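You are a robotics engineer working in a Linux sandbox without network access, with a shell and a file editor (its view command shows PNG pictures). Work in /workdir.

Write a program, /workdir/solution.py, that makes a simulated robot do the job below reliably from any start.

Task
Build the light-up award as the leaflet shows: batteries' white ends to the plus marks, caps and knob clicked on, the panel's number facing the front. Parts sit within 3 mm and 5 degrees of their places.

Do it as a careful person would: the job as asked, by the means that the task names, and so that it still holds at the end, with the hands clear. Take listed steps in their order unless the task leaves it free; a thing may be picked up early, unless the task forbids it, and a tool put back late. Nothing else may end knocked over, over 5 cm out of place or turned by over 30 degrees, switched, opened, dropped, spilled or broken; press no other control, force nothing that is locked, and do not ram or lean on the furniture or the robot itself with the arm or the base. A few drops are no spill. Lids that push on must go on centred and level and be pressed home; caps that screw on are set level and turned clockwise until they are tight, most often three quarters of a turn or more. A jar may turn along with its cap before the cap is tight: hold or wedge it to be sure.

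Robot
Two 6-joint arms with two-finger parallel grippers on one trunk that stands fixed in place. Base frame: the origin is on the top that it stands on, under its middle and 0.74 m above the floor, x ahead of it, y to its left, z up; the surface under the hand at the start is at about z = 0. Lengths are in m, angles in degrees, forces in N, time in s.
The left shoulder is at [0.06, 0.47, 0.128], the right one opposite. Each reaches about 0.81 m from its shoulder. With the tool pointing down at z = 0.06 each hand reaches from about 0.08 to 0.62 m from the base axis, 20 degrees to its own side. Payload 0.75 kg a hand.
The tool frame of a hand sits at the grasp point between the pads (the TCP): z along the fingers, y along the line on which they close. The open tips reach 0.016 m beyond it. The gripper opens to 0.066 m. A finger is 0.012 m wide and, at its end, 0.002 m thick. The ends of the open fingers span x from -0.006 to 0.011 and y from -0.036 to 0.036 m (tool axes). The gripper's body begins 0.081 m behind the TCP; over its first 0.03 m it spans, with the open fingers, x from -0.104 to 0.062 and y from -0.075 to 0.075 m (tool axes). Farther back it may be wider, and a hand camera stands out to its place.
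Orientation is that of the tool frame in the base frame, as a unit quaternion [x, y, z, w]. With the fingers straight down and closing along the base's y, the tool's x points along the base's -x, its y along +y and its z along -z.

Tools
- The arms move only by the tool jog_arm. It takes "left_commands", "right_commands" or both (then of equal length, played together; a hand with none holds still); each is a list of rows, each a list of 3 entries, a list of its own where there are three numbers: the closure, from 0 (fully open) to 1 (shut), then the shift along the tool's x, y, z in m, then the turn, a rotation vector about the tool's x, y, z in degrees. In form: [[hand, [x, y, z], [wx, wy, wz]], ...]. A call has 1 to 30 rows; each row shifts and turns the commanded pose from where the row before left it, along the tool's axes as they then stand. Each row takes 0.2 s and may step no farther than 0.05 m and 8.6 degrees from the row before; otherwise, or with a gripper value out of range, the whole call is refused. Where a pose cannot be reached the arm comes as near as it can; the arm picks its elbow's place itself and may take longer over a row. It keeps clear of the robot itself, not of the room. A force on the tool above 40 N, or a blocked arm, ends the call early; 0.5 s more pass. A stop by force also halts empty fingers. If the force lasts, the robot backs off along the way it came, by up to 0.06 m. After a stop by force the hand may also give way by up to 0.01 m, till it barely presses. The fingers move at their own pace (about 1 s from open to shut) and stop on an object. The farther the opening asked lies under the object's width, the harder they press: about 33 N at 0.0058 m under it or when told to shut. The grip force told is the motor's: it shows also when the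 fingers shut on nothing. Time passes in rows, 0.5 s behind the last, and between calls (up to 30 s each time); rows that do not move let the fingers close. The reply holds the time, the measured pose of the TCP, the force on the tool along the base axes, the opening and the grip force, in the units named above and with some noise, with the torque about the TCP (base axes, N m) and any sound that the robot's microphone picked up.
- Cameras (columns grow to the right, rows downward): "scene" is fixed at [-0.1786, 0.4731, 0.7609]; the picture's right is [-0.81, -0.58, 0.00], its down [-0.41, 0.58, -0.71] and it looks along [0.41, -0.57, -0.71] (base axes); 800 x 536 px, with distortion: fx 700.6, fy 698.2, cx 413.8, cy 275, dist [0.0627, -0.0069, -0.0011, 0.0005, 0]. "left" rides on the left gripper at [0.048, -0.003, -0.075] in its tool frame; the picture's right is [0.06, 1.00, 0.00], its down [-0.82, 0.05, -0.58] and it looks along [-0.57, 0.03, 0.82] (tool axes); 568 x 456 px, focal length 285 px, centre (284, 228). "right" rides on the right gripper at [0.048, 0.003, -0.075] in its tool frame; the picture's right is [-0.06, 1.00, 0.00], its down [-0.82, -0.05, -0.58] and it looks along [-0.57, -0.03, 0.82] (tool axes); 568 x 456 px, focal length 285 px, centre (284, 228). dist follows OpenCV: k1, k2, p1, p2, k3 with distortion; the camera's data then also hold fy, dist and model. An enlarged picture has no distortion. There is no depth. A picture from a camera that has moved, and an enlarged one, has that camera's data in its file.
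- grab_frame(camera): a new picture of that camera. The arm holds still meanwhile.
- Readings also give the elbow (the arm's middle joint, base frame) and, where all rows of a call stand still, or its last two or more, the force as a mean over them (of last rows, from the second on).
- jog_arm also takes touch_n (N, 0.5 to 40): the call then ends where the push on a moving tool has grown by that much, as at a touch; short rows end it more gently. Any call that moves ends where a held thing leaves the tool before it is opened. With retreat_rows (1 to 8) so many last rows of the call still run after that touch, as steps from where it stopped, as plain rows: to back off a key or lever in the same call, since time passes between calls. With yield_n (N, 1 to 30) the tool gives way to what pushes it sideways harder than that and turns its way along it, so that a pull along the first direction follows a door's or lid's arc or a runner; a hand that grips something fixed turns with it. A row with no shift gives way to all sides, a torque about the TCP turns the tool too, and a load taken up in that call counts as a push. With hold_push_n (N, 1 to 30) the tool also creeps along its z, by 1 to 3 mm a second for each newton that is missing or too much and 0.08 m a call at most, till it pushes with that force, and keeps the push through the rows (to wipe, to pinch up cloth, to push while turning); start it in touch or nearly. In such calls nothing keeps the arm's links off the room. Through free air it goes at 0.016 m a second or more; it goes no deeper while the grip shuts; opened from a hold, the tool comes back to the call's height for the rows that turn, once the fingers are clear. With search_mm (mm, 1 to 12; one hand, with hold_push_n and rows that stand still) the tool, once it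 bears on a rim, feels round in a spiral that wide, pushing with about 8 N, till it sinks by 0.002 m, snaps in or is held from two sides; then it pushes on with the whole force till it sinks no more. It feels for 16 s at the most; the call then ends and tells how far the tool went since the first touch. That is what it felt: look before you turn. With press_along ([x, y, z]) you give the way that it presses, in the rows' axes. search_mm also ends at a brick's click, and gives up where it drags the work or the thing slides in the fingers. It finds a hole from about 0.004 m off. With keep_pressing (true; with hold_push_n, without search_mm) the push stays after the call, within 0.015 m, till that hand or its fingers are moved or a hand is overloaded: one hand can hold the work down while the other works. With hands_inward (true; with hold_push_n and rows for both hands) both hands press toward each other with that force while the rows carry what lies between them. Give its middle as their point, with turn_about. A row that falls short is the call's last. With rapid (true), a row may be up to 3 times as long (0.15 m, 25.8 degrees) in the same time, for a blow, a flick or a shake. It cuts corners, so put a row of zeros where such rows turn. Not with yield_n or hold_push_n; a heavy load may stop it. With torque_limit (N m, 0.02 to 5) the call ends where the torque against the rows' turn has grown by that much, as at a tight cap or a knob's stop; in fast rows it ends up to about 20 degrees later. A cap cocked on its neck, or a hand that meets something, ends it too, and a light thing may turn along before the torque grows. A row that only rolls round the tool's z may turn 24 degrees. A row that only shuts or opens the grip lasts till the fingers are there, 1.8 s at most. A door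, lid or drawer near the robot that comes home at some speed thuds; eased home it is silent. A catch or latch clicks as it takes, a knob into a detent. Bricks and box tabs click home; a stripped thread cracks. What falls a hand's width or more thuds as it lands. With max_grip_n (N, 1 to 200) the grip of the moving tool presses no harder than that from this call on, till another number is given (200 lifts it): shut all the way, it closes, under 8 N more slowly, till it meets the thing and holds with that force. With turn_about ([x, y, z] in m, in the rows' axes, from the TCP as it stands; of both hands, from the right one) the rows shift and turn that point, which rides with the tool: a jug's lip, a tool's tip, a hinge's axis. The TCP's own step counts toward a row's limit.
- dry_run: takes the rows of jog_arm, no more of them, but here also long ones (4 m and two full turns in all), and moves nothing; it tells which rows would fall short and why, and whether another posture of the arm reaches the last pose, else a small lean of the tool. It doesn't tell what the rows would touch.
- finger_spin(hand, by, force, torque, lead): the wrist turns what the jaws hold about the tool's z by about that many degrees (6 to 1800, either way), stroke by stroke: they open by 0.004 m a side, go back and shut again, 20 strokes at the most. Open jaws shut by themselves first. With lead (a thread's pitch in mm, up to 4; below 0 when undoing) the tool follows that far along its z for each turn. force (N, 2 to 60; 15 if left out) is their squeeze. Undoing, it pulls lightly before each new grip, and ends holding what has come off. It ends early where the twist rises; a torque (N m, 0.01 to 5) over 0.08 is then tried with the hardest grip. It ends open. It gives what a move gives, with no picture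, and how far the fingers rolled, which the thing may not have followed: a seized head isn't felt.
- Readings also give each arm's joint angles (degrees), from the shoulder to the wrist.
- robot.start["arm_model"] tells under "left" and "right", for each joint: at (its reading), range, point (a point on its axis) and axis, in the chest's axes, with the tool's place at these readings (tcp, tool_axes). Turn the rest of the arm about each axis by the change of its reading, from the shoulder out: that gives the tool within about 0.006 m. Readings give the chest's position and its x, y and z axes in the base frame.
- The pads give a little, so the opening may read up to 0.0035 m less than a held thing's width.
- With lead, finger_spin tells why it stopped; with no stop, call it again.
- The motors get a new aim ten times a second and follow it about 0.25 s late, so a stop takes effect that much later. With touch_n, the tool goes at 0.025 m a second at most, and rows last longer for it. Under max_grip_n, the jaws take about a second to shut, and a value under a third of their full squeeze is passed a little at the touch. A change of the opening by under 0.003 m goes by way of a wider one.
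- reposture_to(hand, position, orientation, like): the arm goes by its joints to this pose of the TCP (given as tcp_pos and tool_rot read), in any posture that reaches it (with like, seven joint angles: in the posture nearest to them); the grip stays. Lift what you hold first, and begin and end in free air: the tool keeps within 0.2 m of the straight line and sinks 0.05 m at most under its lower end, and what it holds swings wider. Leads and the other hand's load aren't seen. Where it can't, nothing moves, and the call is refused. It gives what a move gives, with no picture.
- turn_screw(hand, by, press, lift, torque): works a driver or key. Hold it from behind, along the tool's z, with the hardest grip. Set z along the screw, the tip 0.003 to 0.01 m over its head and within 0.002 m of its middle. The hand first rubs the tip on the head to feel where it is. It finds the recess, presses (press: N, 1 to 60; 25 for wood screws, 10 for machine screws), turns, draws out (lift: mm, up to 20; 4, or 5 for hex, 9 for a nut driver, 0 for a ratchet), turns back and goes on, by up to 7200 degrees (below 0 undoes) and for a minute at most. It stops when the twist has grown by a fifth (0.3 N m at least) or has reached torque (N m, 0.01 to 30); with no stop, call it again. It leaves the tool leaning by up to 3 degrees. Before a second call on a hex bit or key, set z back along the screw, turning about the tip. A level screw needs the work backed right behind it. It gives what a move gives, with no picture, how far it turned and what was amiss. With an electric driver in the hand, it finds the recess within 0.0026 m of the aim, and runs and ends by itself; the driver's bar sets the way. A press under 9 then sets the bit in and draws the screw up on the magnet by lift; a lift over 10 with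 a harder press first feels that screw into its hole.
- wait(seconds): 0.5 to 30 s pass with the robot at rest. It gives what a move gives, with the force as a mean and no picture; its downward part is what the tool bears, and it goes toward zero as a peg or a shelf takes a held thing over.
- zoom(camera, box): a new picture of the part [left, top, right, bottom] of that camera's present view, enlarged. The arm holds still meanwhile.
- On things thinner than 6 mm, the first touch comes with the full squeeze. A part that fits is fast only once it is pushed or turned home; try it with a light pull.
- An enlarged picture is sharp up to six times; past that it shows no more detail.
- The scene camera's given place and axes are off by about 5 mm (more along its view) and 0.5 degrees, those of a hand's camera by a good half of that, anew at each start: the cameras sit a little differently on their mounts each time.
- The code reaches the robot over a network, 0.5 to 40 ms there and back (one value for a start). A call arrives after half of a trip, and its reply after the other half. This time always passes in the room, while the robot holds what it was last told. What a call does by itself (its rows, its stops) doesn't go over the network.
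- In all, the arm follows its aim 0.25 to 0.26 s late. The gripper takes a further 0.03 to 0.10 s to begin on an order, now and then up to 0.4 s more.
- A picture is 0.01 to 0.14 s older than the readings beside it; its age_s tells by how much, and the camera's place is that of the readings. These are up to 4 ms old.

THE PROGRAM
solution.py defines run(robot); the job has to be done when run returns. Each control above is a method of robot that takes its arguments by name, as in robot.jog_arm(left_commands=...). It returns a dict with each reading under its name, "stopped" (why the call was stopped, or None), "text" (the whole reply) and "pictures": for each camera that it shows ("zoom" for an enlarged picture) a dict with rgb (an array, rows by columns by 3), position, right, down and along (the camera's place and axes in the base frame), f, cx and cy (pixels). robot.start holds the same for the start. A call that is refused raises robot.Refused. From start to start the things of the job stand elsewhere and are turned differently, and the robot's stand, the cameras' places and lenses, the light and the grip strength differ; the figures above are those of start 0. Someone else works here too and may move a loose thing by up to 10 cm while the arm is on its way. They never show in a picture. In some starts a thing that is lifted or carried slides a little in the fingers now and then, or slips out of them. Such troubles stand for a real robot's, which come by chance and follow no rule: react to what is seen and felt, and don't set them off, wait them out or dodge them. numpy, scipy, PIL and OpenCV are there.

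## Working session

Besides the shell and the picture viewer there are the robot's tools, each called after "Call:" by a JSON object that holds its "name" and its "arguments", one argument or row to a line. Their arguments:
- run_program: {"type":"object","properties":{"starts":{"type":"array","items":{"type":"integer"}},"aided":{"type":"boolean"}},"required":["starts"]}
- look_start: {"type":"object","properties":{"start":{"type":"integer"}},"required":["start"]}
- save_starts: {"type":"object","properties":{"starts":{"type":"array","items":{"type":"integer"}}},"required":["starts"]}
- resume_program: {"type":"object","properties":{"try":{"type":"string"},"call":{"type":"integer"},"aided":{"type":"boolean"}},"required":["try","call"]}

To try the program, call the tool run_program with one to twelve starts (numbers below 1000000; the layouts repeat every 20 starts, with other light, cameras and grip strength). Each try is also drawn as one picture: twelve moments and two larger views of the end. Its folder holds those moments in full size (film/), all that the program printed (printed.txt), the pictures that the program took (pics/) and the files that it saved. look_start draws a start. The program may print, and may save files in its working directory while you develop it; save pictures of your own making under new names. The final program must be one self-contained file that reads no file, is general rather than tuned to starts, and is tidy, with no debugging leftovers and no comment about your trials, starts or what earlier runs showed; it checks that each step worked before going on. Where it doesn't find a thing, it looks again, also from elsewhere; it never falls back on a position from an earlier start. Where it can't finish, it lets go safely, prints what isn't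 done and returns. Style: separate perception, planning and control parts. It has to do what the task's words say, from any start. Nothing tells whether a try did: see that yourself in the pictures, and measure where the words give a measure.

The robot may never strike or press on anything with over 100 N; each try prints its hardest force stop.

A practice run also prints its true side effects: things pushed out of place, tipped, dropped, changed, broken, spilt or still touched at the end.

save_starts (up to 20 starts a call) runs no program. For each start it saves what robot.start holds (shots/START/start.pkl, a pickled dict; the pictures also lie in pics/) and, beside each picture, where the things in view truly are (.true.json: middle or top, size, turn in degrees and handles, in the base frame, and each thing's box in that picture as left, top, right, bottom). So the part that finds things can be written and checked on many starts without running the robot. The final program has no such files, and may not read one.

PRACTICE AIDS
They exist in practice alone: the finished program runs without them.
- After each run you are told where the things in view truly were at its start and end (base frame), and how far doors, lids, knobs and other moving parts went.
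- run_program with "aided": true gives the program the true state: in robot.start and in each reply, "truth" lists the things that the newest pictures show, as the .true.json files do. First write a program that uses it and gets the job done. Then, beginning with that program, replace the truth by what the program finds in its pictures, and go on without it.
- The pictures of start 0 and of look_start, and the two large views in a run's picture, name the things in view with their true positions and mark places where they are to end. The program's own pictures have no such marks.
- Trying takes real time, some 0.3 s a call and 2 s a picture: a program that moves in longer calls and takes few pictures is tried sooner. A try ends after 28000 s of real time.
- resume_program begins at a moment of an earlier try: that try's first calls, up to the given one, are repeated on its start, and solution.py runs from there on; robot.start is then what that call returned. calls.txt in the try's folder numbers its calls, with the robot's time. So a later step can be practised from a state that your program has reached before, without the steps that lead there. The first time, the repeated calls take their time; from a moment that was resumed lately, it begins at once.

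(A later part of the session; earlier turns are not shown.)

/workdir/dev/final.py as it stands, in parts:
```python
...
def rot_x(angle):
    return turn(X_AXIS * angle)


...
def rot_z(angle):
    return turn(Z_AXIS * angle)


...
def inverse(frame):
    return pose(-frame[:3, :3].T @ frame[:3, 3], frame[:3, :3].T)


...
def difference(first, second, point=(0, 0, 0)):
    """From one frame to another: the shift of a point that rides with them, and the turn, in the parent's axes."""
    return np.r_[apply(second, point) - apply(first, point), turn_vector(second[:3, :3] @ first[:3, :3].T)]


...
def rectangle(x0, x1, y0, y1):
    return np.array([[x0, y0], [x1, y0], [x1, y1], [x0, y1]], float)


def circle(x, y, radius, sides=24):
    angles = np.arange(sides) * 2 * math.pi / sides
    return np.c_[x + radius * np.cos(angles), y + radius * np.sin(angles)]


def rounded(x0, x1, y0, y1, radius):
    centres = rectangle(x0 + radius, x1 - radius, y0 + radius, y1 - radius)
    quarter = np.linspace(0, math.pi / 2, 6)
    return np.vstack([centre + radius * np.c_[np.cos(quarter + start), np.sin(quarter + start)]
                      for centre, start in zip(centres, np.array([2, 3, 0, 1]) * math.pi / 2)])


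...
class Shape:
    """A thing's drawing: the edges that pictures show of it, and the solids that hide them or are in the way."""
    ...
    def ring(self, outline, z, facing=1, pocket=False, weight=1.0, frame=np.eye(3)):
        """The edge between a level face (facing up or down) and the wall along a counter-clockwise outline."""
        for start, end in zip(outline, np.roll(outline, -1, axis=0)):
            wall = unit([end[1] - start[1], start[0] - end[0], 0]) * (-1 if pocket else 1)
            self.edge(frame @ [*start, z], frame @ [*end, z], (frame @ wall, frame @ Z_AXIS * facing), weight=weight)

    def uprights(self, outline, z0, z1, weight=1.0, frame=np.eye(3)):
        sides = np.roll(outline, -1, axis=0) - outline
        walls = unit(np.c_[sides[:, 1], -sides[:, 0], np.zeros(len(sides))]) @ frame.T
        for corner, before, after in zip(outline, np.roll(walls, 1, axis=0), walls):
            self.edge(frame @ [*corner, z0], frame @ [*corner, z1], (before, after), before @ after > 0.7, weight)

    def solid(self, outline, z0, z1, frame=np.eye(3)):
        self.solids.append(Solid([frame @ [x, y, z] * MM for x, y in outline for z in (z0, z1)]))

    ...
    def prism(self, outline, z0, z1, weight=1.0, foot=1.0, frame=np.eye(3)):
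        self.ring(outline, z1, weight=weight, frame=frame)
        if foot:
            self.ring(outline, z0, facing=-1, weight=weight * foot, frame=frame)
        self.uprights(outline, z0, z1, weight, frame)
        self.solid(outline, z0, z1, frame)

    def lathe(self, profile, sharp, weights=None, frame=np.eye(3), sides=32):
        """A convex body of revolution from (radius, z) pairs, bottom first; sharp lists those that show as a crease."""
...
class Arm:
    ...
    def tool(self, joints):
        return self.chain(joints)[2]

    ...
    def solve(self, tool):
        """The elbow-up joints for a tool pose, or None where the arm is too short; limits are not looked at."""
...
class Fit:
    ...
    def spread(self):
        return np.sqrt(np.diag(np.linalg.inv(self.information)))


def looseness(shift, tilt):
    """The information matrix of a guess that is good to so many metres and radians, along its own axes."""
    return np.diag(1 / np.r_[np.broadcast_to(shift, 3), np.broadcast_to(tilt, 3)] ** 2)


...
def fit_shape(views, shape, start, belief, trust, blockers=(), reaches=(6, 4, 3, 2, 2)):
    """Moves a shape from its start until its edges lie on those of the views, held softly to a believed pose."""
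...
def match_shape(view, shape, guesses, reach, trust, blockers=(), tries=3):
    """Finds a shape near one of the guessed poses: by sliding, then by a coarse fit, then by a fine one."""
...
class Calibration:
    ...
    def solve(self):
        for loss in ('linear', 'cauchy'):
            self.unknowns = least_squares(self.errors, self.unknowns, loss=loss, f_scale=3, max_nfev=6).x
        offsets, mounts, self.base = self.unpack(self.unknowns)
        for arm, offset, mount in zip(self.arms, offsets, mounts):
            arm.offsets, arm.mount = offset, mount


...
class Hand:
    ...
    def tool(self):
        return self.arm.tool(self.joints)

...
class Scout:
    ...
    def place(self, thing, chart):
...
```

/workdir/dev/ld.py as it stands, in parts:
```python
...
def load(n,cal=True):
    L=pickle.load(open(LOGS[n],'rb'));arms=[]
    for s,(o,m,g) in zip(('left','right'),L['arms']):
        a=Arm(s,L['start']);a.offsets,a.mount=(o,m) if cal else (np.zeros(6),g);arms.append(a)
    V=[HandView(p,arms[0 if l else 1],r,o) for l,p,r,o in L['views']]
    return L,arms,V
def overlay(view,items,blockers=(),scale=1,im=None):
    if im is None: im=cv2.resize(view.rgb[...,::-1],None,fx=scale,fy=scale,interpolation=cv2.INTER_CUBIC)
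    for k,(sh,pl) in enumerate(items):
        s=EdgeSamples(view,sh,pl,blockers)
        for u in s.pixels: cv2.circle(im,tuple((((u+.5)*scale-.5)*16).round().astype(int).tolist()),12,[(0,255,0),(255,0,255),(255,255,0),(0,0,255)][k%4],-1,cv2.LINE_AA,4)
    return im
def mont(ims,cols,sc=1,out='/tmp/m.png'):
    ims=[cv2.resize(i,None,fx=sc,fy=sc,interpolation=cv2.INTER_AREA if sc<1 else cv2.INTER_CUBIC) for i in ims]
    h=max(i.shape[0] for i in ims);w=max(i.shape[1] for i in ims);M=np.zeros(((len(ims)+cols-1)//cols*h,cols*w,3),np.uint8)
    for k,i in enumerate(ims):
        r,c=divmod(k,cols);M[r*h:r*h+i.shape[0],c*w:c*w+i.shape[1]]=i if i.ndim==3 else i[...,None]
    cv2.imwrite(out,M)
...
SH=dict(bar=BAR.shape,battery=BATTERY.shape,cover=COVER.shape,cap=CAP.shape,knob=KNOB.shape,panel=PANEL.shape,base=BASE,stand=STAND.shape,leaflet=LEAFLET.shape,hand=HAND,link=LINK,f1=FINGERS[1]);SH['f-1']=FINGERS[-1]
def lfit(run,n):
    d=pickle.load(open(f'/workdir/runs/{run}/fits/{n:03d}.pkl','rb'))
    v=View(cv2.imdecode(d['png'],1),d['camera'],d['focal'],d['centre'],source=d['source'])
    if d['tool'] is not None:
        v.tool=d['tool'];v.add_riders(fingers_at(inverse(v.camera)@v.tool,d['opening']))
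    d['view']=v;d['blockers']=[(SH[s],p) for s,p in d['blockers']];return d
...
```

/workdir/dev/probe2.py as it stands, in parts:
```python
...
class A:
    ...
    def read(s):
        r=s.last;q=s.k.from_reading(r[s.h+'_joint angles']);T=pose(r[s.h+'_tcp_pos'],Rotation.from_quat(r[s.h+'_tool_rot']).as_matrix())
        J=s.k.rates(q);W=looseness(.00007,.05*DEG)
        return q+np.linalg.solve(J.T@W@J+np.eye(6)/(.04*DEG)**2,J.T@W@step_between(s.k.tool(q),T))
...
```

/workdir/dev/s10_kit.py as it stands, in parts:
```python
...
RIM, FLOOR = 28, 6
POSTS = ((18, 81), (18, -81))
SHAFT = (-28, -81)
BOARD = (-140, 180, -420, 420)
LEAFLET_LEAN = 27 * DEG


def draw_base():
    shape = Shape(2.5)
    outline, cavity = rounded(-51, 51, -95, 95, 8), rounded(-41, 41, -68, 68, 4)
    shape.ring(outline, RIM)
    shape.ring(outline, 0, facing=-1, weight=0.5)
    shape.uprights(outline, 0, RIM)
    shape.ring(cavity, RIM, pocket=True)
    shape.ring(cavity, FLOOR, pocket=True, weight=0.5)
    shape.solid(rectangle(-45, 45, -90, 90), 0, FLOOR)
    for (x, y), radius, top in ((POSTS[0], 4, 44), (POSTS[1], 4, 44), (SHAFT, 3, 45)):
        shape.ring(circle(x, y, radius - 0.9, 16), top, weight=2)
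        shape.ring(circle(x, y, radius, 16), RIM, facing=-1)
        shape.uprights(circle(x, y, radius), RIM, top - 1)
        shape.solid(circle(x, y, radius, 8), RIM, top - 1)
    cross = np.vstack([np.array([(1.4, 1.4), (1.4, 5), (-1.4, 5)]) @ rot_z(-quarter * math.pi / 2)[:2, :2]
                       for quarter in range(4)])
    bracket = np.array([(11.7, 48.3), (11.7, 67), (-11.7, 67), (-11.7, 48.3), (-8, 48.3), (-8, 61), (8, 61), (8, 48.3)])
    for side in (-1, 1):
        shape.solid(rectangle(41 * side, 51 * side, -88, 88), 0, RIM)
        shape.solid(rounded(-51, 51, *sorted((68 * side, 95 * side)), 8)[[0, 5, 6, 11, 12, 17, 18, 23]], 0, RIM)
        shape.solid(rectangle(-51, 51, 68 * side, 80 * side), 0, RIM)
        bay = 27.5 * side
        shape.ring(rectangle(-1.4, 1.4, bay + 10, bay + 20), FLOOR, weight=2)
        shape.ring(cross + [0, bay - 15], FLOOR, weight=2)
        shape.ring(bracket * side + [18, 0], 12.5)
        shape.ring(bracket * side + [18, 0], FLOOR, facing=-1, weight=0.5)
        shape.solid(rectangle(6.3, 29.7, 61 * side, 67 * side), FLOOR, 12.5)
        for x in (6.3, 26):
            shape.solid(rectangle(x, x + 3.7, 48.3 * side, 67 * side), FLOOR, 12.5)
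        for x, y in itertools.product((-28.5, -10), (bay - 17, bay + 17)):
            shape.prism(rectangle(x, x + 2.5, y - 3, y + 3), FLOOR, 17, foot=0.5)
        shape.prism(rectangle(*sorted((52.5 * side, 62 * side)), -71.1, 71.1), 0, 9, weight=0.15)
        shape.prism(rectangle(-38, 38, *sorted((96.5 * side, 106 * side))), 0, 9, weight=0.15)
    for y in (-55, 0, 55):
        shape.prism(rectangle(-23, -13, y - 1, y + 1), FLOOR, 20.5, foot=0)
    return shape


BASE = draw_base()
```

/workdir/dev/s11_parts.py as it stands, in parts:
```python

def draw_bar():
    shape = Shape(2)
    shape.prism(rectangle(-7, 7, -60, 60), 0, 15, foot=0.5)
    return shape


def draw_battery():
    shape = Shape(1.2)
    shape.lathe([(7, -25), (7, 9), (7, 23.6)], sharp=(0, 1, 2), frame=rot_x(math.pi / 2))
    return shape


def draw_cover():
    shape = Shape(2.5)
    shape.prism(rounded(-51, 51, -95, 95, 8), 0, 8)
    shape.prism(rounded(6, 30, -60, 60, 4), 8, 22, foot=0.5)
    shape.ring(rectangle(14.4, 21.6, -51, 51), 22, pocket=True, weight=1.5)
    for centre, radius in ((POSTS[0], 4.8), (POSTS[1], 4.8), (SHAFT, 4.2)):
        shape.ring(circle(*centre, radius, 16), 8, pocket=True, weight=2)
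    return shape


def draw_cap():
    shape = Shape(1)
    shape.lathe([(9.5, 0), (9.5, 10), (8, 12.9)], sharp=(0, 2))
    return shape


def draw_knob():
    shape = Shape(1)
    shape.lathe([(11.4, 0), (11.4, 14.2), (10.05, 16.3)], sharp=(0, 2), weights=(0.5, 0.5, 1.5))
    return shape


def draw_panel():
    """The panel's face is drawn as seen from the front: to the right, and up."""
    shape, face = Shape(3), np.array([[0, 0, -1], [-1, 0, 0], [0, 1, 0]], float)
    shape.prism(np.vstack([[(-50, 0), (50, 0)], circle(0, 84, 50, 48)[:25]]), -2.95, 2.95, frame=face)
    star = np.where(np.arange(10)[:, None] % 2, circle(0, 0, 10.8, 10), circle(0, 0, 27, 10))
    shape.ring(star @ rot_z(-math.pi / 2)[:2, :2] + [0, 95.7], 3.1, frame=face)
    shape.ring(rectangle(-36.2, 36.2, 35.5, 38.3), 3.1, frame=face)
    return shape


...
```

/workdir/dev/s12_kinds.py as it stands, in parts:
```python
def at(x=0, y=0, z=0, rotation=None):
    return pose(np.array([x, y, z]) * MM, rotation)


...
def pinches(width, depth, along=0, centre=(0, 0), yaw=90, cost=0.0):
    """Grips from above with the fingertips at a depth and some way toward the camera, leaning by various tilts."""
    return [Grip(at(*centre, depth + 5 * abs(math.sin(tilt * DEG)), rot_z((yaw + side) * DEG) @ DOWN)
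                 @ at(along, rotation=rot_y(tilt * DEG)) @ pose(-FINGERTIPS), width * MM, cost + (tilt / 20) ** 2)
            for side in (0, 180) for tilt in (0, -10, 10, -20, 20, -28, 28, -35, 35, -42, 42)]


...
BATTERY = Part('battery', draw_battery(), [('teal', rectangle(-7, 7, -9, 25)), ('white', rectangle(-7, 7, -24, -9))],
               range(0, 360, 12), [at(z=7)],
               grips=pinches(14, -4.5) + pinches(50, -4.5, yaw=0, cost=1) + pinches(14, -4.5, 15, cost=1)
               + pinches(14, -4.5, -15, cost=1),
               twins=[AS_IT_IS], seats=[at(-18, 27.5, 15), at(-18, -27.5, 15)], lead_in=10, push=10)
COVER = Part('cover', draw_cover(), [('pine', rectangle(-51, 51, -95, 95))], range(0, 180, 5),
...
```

```bash
cd /workdir/dev; python - <<'E'
s=open('s10_kit.py').read()
a=s.index('def draw_base');b=s.index('BASE = draw_base()')
s=s[:a]+'''def draw_base():
    shape, top = Shape(2.5), RIM - 0.5
    outline, cavity = rounded(-50.9, 50.9, -94.9, 94.9, 8), rounded(-41.1, 41.1, -68.1, 68.1, 4)
    shape.ring(outline, top)
    shape.ring(outline, 0, facing=-1, weight=0.5)
    shape.uprights(outline, 0, top)
    shape.ring(cavity, top, pocket=True)
    shape.ring(cavity, FLOOR, pocket=True, weight=0.5)
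    shape.solid(rectangle(-45, 45, -90, 90), 0, FLOOR)
    for pin in PINS:
        draw_pin(shape, *pin, foot=top)
    cross = np.vstack([np.array([(1.4, 1.4), (1.4, 5), (-1.4, 5)]) @ rot_z(-quarter * math.pi / 2)[:2, :2]
                       for quarter in range(4)])
    bracket = np.array([(11.8, 48.1), (11.8, 66.8), (-11.8, 66.8), (-11.8, 48.1), (-7.9, 48.1), (-7.9, 60.9),
                        (7.9, 60.9), (7.9, 48.1)])
    for side in (-1, 1):
        shape.solid(rectangle(41.1 * side, 50.9 * side, -88, 88), 0, top)
        shape.solid(rounded(-50.9, 50.9, *sorted((68.1 * side, 94.9 * side)), 8)[[0, 5, 6, 11, 12, 17, 18, 23]], 0, top)
        shape.solid(rectangle(-50.9, 50.9, 68.1 * side, 80 * side), 0, top)
        bay = 27.5 * side
        shape.ring(rectangle(-1.4, 1.4, bay + 10, bay + 20), FLOOR, weight=2)
        shape.ring(cross + [0, bay - 15], FLOOR, weight=2)
        shape.ring(bracket * side + [18, 0], 12.5)
        shape.ring(bracket * side + [18, 0], FLOOR, facing=-1, weight=0.5)
        shape.solid(rectangle(6.2, 29.8, 60.9 * side, 66.8 * side), FLOOR, 12.5)
        for x in (6.2, 25.9):
            shape.solid(rectangle(x, x + 3.9, 48.1 * side, 66.8 * side), FLOOR, 12.5)
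        for y in (bay - 17, bay + 17):
            shape.prism(rectangle(-25.1, -10.9, y - 2.9, y + 2.9), FLOOR, 9.6, weight=0.5, foot=0)
            for x in (-28.55, -10.25):
                shape.prism(rectangle(x, x + 2.8, y - 2.9, y + 2.9), FLOOR, 17.2, foot=0.5)
        shape.prism(rectangle(*sorted((52.4 * side, 61.9 * side)), -71.1, 71.1), 0, 9, weight=0.15)
        shape.prism(rectangle(-38, 38, *sorted((96.4 * side, 105.9 * side))), 0, 9, weight=0.15)
    for y in (-55, 0, 55):
        shape.prism(rectangle(-22.9, -13.1, y - 1, y + 1), FLOOR, 20.4, foot=0)
    return shape


'''+s[b:]
s=s.replace('''LEAFLET_LEAN = 27 * DEG

''','''LEAFLET_LEAN = 27 * DEG


def draw_pin(shape, centre, radius, top, foot):
    shape.ring(circle(*centre, radius - 0.85, 16), top, weight=2)
    shape.ring(circle(*centre, radius, 16), foot, facing=-1)
    shape.uprights(circle(*centre, radius), foot, top - 0.8)
    shape.solid(circle(*centre, radius, 8), foot, top - 0.8)

''').replace('''SHAFT = (-28, -81)
''','''SHAFT = (-28, -81)
PINS = ((POSTS[0], 3.95, 43.7), (POSTS[1], 3.95, 43.7), (SHAFT, 2.97, 44.7))       # centre, radius, top
''')
open('s10_kit.py','w').write(s)
s=open('s11_parts.py').read()
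a=s.index('def draw_bar');b=s.index('def draw_panel')
s=s[:a]+'''def draw_bar():
    shape = Shape(2)
    shape.prism(rectangle(-6.8, 6.8, -59.8, 59.8), 0.6, 13.4, weight=0.6, foot=0.5)
    shape.prism(rectangle(-6.1, 6.1, -58.8, 58.8), 13.4, 15.85, weight=0.6, foot=0)
    for y in np.arange(-49, 50, 14):
        shape.ring(rectangle(-2, 2, y - 2, y + 2), 15.9, weight=1.5)
    return shape


def draw_battery():
    """Its white end, with the nub, points toward -y."""
    shape, lying = Shape(1.2), rot_x(math.pi / 2)
    shape.lathe([(6.7, -25.25), (7.2, -24.75), (7.25, 8.6), (7.25, 23.25), (6.75, 23.75)], (0, 2, 4), frame=lying)
    shape.lathe([(2.7, 23.75), (2.7, 25.25)], (1,), weights=(0.5, 0.5), frame=lying, sides=12)
    return shape


def draw_cover():
    shape = Shape(2.5)
    shape.prism(rounded(-50.95, 50.95, -94.9, 94.9, 8), 0.4, 7.95)
    shape.prism(rounded(6.1, 29.9, -59.9, 59.9, 4), 7.95, 21.9, foot=0.5)
    shape.ring(rectangle(14.44, 21.56, -50.85, 50.85), 21.9, pocket=True, weight=1.5)
    for centre, radius in ((POSTS[0], 4.8), (POSTS[1], 4.8), (SHAFT, 4.2)):
        shape.ring(circle(*centre, radius, 16), 7.95, pocket=True, weight=2)
    return shape


def draw_cap():
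    shape = Shape(1)
    shape.lathe([(9.52, 0), (9.52, 10), (8.06, 12.85)], sharp=(0, 2))
    return shape


def draw_knob():
    shape = Shape(1)
    shape.lathe([(11.35, 0), (11.35, 14.5), (10.08, 16.2)], sharp=(0, 2), weights=(0.5, 0.5, 1.5))
    return shape


'''+s[b:]
open('s11_parts.py','w').write(s)
s=open('s12_kinds.py').read()
s=s.replace("[at(z=7)]","[at(z=7.25)]").replace("""grips=pinches(14, -4.5) + pinches(50, -4.5, yaw=0, cost=1) + pinches(14, -4.5, 15, cost=1)
               + pinches(14, -4.5, -15, cost=1),""","""grips=pinches(14.5, -4.5) + pinches(50.5, -4.5, yaw=0, cost=1) + pinches(14.5, -4.5, 15, cost=1)
               + pinches(14.5, -4.5, -15, cost=1),""").replace("seats=[at(-18, 27.5, 15), at(-18, -27.5, 15)], lead_in=10, push=10","seats=[at(-18, 27.5, 17.25), at(-18, -27.5, 17.25)], lead_in=10.5, push=14")
open('s12_kinds.py','w').write(s)
E
cat > t44.py <<'E'
exec(open('/workdir/dev/ld.py').read())
import re
log=open('/workdir/runs/010_start103/log.txt').read()
for n in list(range(1,15))+[15,16,17,19,21,23,25,27,29,31]:
    d=lfit('010_start103',n);v=d['view'];sh=SH[d['shape']]
    if d['shape']=='base': continue
    f=match_shape(v,sh,[d['guess']],.004,looseness(3*MM,5*DEG),d['blockers'])
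    h=inverse(v.tool)@f.place
    print(n,d['shape'],'%.2f'%f.support,'world',f.place[:3,3]/MM,'hold',h[:3,3]/MM,'axis',h[:3,1]/DEG,f.spread()/np.r_[[MM]*3,[DEG]*3])
E
python t44.py
```

```text
1 bar 0.97 world [371.15  63.24  15.6 ] hold [-8.54 -1.53 56.21] axis [-57.29  -0.6   -0.71] [0.33 0.12 0.22 0.29 1.32 0.06]
2 bar 0.89 world [373.41  64.64  35.84] hold [-8.22  0.41 17.16] axis [-57.29  -0.14   0.96] [0.29 0.14 0.18 0.22 1.1  0.06]
3 bar 0.96 world [281.17   0.65  55.01] hold [-8.21  0.1  17.13] axis [-57.29  -0.19   0.95] [0.28 0.14 0.18 0.22 1.07 0.05]
5 bar 0.97 world [281.55  -2.07  34.27] hold [-8.26 -0.03 17.2 ] axis [-57.29  -0.18   0.87] [0.28 0.13 0.17 0.21 1.09 0.06]
7 bar 0.97 world [281.54  -1.98  34.06] hold [-8.27 -0.03 17.21] axis [-57.29  -0.18   0.84] [0.28 0.13 0.17 0.21 1.09 0.06]
9 bar 0.98 world [281.26  -1.61  25.51] hold [-8.32 -0.01 17.29] axis [-57.29  -0.09   0.79] [0.28 0.13 0.17 0.21 1.09 0.05]
11 bar 0.98 world [281.52  -3.03  21.75] hold [-8.52 -0.25 16.93] axis [-57.29  -0.09  -0.77] [0.27 0.12 0.17 0.22 1.08 0.05]
14 bar 0.99 world [281.78  -2.78  21.82] hold [-12.15  -0.55  48.56] axis [-57.27  -0.07  -1.7 ] [0.43 0.16 0.29 0.37 1.7  0.08]
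15 battery 0.94 world [139.11 -50.74  23.76] hold [ 6.18 -2.51 50.  ] axis [57.28  0.42 -1.18] [0.04 0.08 0.23 0.39 4.44 0.11]
16 battery 0.95 world [138.58 -51.39  43.4 ] hold [ 4.02 -0.5  11.38] axis [57.29 -0.22 -0.42] [0.03 0.06 0.13 0.24 2.85 0.09]
17 battery 0.97 world [246.19  23.35  64.6 ] hold [ 4.07 -0.41 11.25] axis [57.29 -0.01 -0.49] [0.03 0.05 0.12 0.21 4.93 0.08]
19 battery 0.91 world [245.08  20.85  46.18] hold [ 4.07 -0.41 11.27] axis [57.29 -0.02 -0.45] [0.02 0.06 0.13 0.22 2.33 0.08]
21 battery 1.00 world [246.27  24.39  45.44] hold [ 5.25 -0.42 10.84] axis [56.18 -0.37 11.23] [0.04 0.04 0.14 0.42 4.09 0.09]
23 battery 0.96 world [246.02  24.15  37.74] hold [ 5.41 -0.45 10.77] axis [56.13 -0.35 11.49] [0.03 0.05 0.16 0.45 3.45 0.09]
25 battery 0.99 world [247.17  23.96  42.8 ] hold [ 5.36 -0.43 10.86] axis [56.01 -0.3  12.06] [0.03 0.04 0.15 0.45 3.22 0.09]
27 battery 0.98 world [248.8   19.95  44.93] hold [ 5.4  -0.42 10.83] axis [56.1  -0.31 11.62] [0.04 0.04 0.15 0.44 3.94 0.1 ]
29 battery 0.96 world [245.67  23.93  38.02] hold [ 5.5  -0.44 10.74] axis [54.67 -0.18 17.16] [0.04 0.03 0.11 0.43 3.89 0.09]
31 battery 0.93 world [246.19  23.75  41.97] hold [ 5.52 -0.45 10.7 ] axis [54.64 -0.18 17.23] [0.04 0.03 0.11 0.44 3.93 0.09]
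```

```bash
cd /workdir/dev; cat > t45.py <<'E'
exec(open('/workdir/dev/ld.py').read())
st=pickle.load(open('/workdir/shots/3/start.pkl','rb'));a=Arm('left',st)
B=None
for n in range(1,45):
    try: d=lfit('010_start103',n)
    except FileNotFoundError: break
    v=d['view'];sh=SH[d['shape']]
    if d['shape']!='base': continue
    B=d['place'] if B is None else B
    f=fit_shape([v],sh,B,B,looseness(3*MM,1*DEG),d['blockers'],reaches=(6,4,3,2,2))
    x=difference(B,f.place,[-.018,.0275,.017])
    print(n,'%.2f'%f.support,x/np.r_[[MM]*3,[DEG]*3],'tool',v.tool[:3,3]/MM,'q',a.solve(v.tool)/DEG)
E
python t45.py
```

```text
4 0.88 [ 0.05  0.06  0.54 -0.06  0.32 -0.05] tool [280.86   8.85  72.14] q [-64.61  34.43  69.05   0.54  76.26  25.02]
6 0.86 [ 0.2  -0.16  0.7  -0.15  0.3  -0.03] tool [281.67   6.07  51.42] q [-64.44  36.71  69.12  -0.06  74.6   25.74]
8 0.86 [ 0.2  -0.1   0.71 -0.14  0.3  -0.02] tool [281.67   6.19  51.31] q [-64.43  36.7   69.15  -0.06  74.59  25.74]
10 0.88 [ 0.03 -0.19  0.62 -0.18  0.38 -0.03] tool [281.34   6.27  43.  ] q [-64.61  37.9   68.68   0.33  74.84  25.12]
12 0.83 [ 0.04 -0.1   0.65 -0.19  0.44 -0.03] tool [281.79   5.16  38.83] q [-64.62  38.09  69.14   0.34  73.74  25.11]
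13 0.88 [ 0.16  0.02  0.56 -0.14  0.35  0.  ] tool [282.55   7.56  70.79] q [-64.55  36.69  65.36   0.64  80.    25.15]
18 0.92 [ 0.03 -0.53  0.49 -0.16  0.19 -0.03] tool [246.56  19.29  75.86] q [-67.51  29.5   76.81  -0.01  73.59  22.98]
20 0.88 [-0.08 -0.57  0.54 -0.23  0.26  0.01] tool [245.43  16.63  57.4 ] q [-67.74  31.64  76.84  -0.04  72.3   22.73]
22 0.90 [ 0.28 -0.48  0.53 -0.24  0.35 -0.23] tool [246.84  19.72  56.55] q [-66.84  28.94  81.71  -1.67  66.63  24.04]
24 0.85 [ 0.77 -1.23  0.56 -0.24  0.36 -0.19] tool [246.44  18.7   48.51] q [-67.29  31.66  78.61  -0.69  70.08  24.63]
26 0.33 [ 0.71 -0.89  1.18 -0.2   0.28  0.46] tool [247.6   17.81  53.24] q [-67.86  34.18  73.36   0.99  76.57  23.27]
28 0.89 [ 0.58 -1.46  0.68 -0.2   0.48  0.04] tool [249.68  12.7   54.67] q [-67.67  40.    63.18   0.5   87.04  23.24]
30 0.87 [ 0.47 -1.39  0.99 -0.19  0.43  0.09] tool [246.15  16.57  47.6 ] q [-68.91  39.02  66.37   3.04  84.53  21.55]
32 0.60 [ 0.66 -1.55  2.63  0.27  1.52  0.28] tool [246.75  16.21  51.38] q [-68.93  39.73  64.46   3.19  86.74  21.26]
34 0.69 [ 0.72  0.35  1.12 -0.66  0.63  0.06] tool [249.22  14.42  58.48] q [-67.67  39.51  63.34   0.56  87.53  23.18]
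36 0.66 [ 0.82 -0.55  0.85 -0.7   0.57  0.15] tool [247.34  14.16  46.26] q [-69.4   44.44  57.56   4.31  93.53  20.56]
38 0.88 [ 0.97 -2.01  0.85 -0.17  0.4   0.11] tool [247.18  13.09  52.06] q [-69.86  45.88  54.13   5.33  97.16  20.82]
40 0.56 [ 1.01  0.01  0.85 -0.    0.19  0.25] tool [248.52  11.16  50.53] q [-70.27  49.72  47.95   6.64 102.63  20.53]
42 0.88 [ 0.75 -2.08  1.04 -0.17  0.52  0.16] tool [248.34  11.99  48.11] q [-70.29  51.68  45.16   6.81 105.41  20.86]
```

```bash
cd /workdir/dev; cat > t45.py <<'E'
exec(open('/workdir/dev/ld.py').read())
ims=[]
for n in (26,32):
    d=lfit('010_start103',n);v=d['view'];sh=SH[d['shape']];B=lfit('010_start103',24 if n==26 else 30)['place']
    f=fit_shape([v],sh,B,B,looseness(3*MM,1*DEG),d['blockers'],reaches=(6,4,3,2,2));print(f.support,difference(B,f.place)/np.r_[[MM]*3,[DEG]*3],difference(B,d['place'])/np.r_[[MM]*3,[DEG]*3])
    ims+=[overlay(v,[(sh,B)],d['blockers'],2)[:620],overlay(v,[(sh,d['place'])],d['blockers'],2)[:620]]
mont(ims,2)
E
python t45.py
```

```text
0.8661756215985339 [-0.07  0.04  3.62 -0.07  3.03  0.3 ] [-0.01 -1.1   2.83  0.19  2.94  0.32]
0.8589027941185976 [-0.47 -0.23  3.01  0.04  2.56  0.26] [-0.47 -0.15  2.56  0.03  2.79  0.25]
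```

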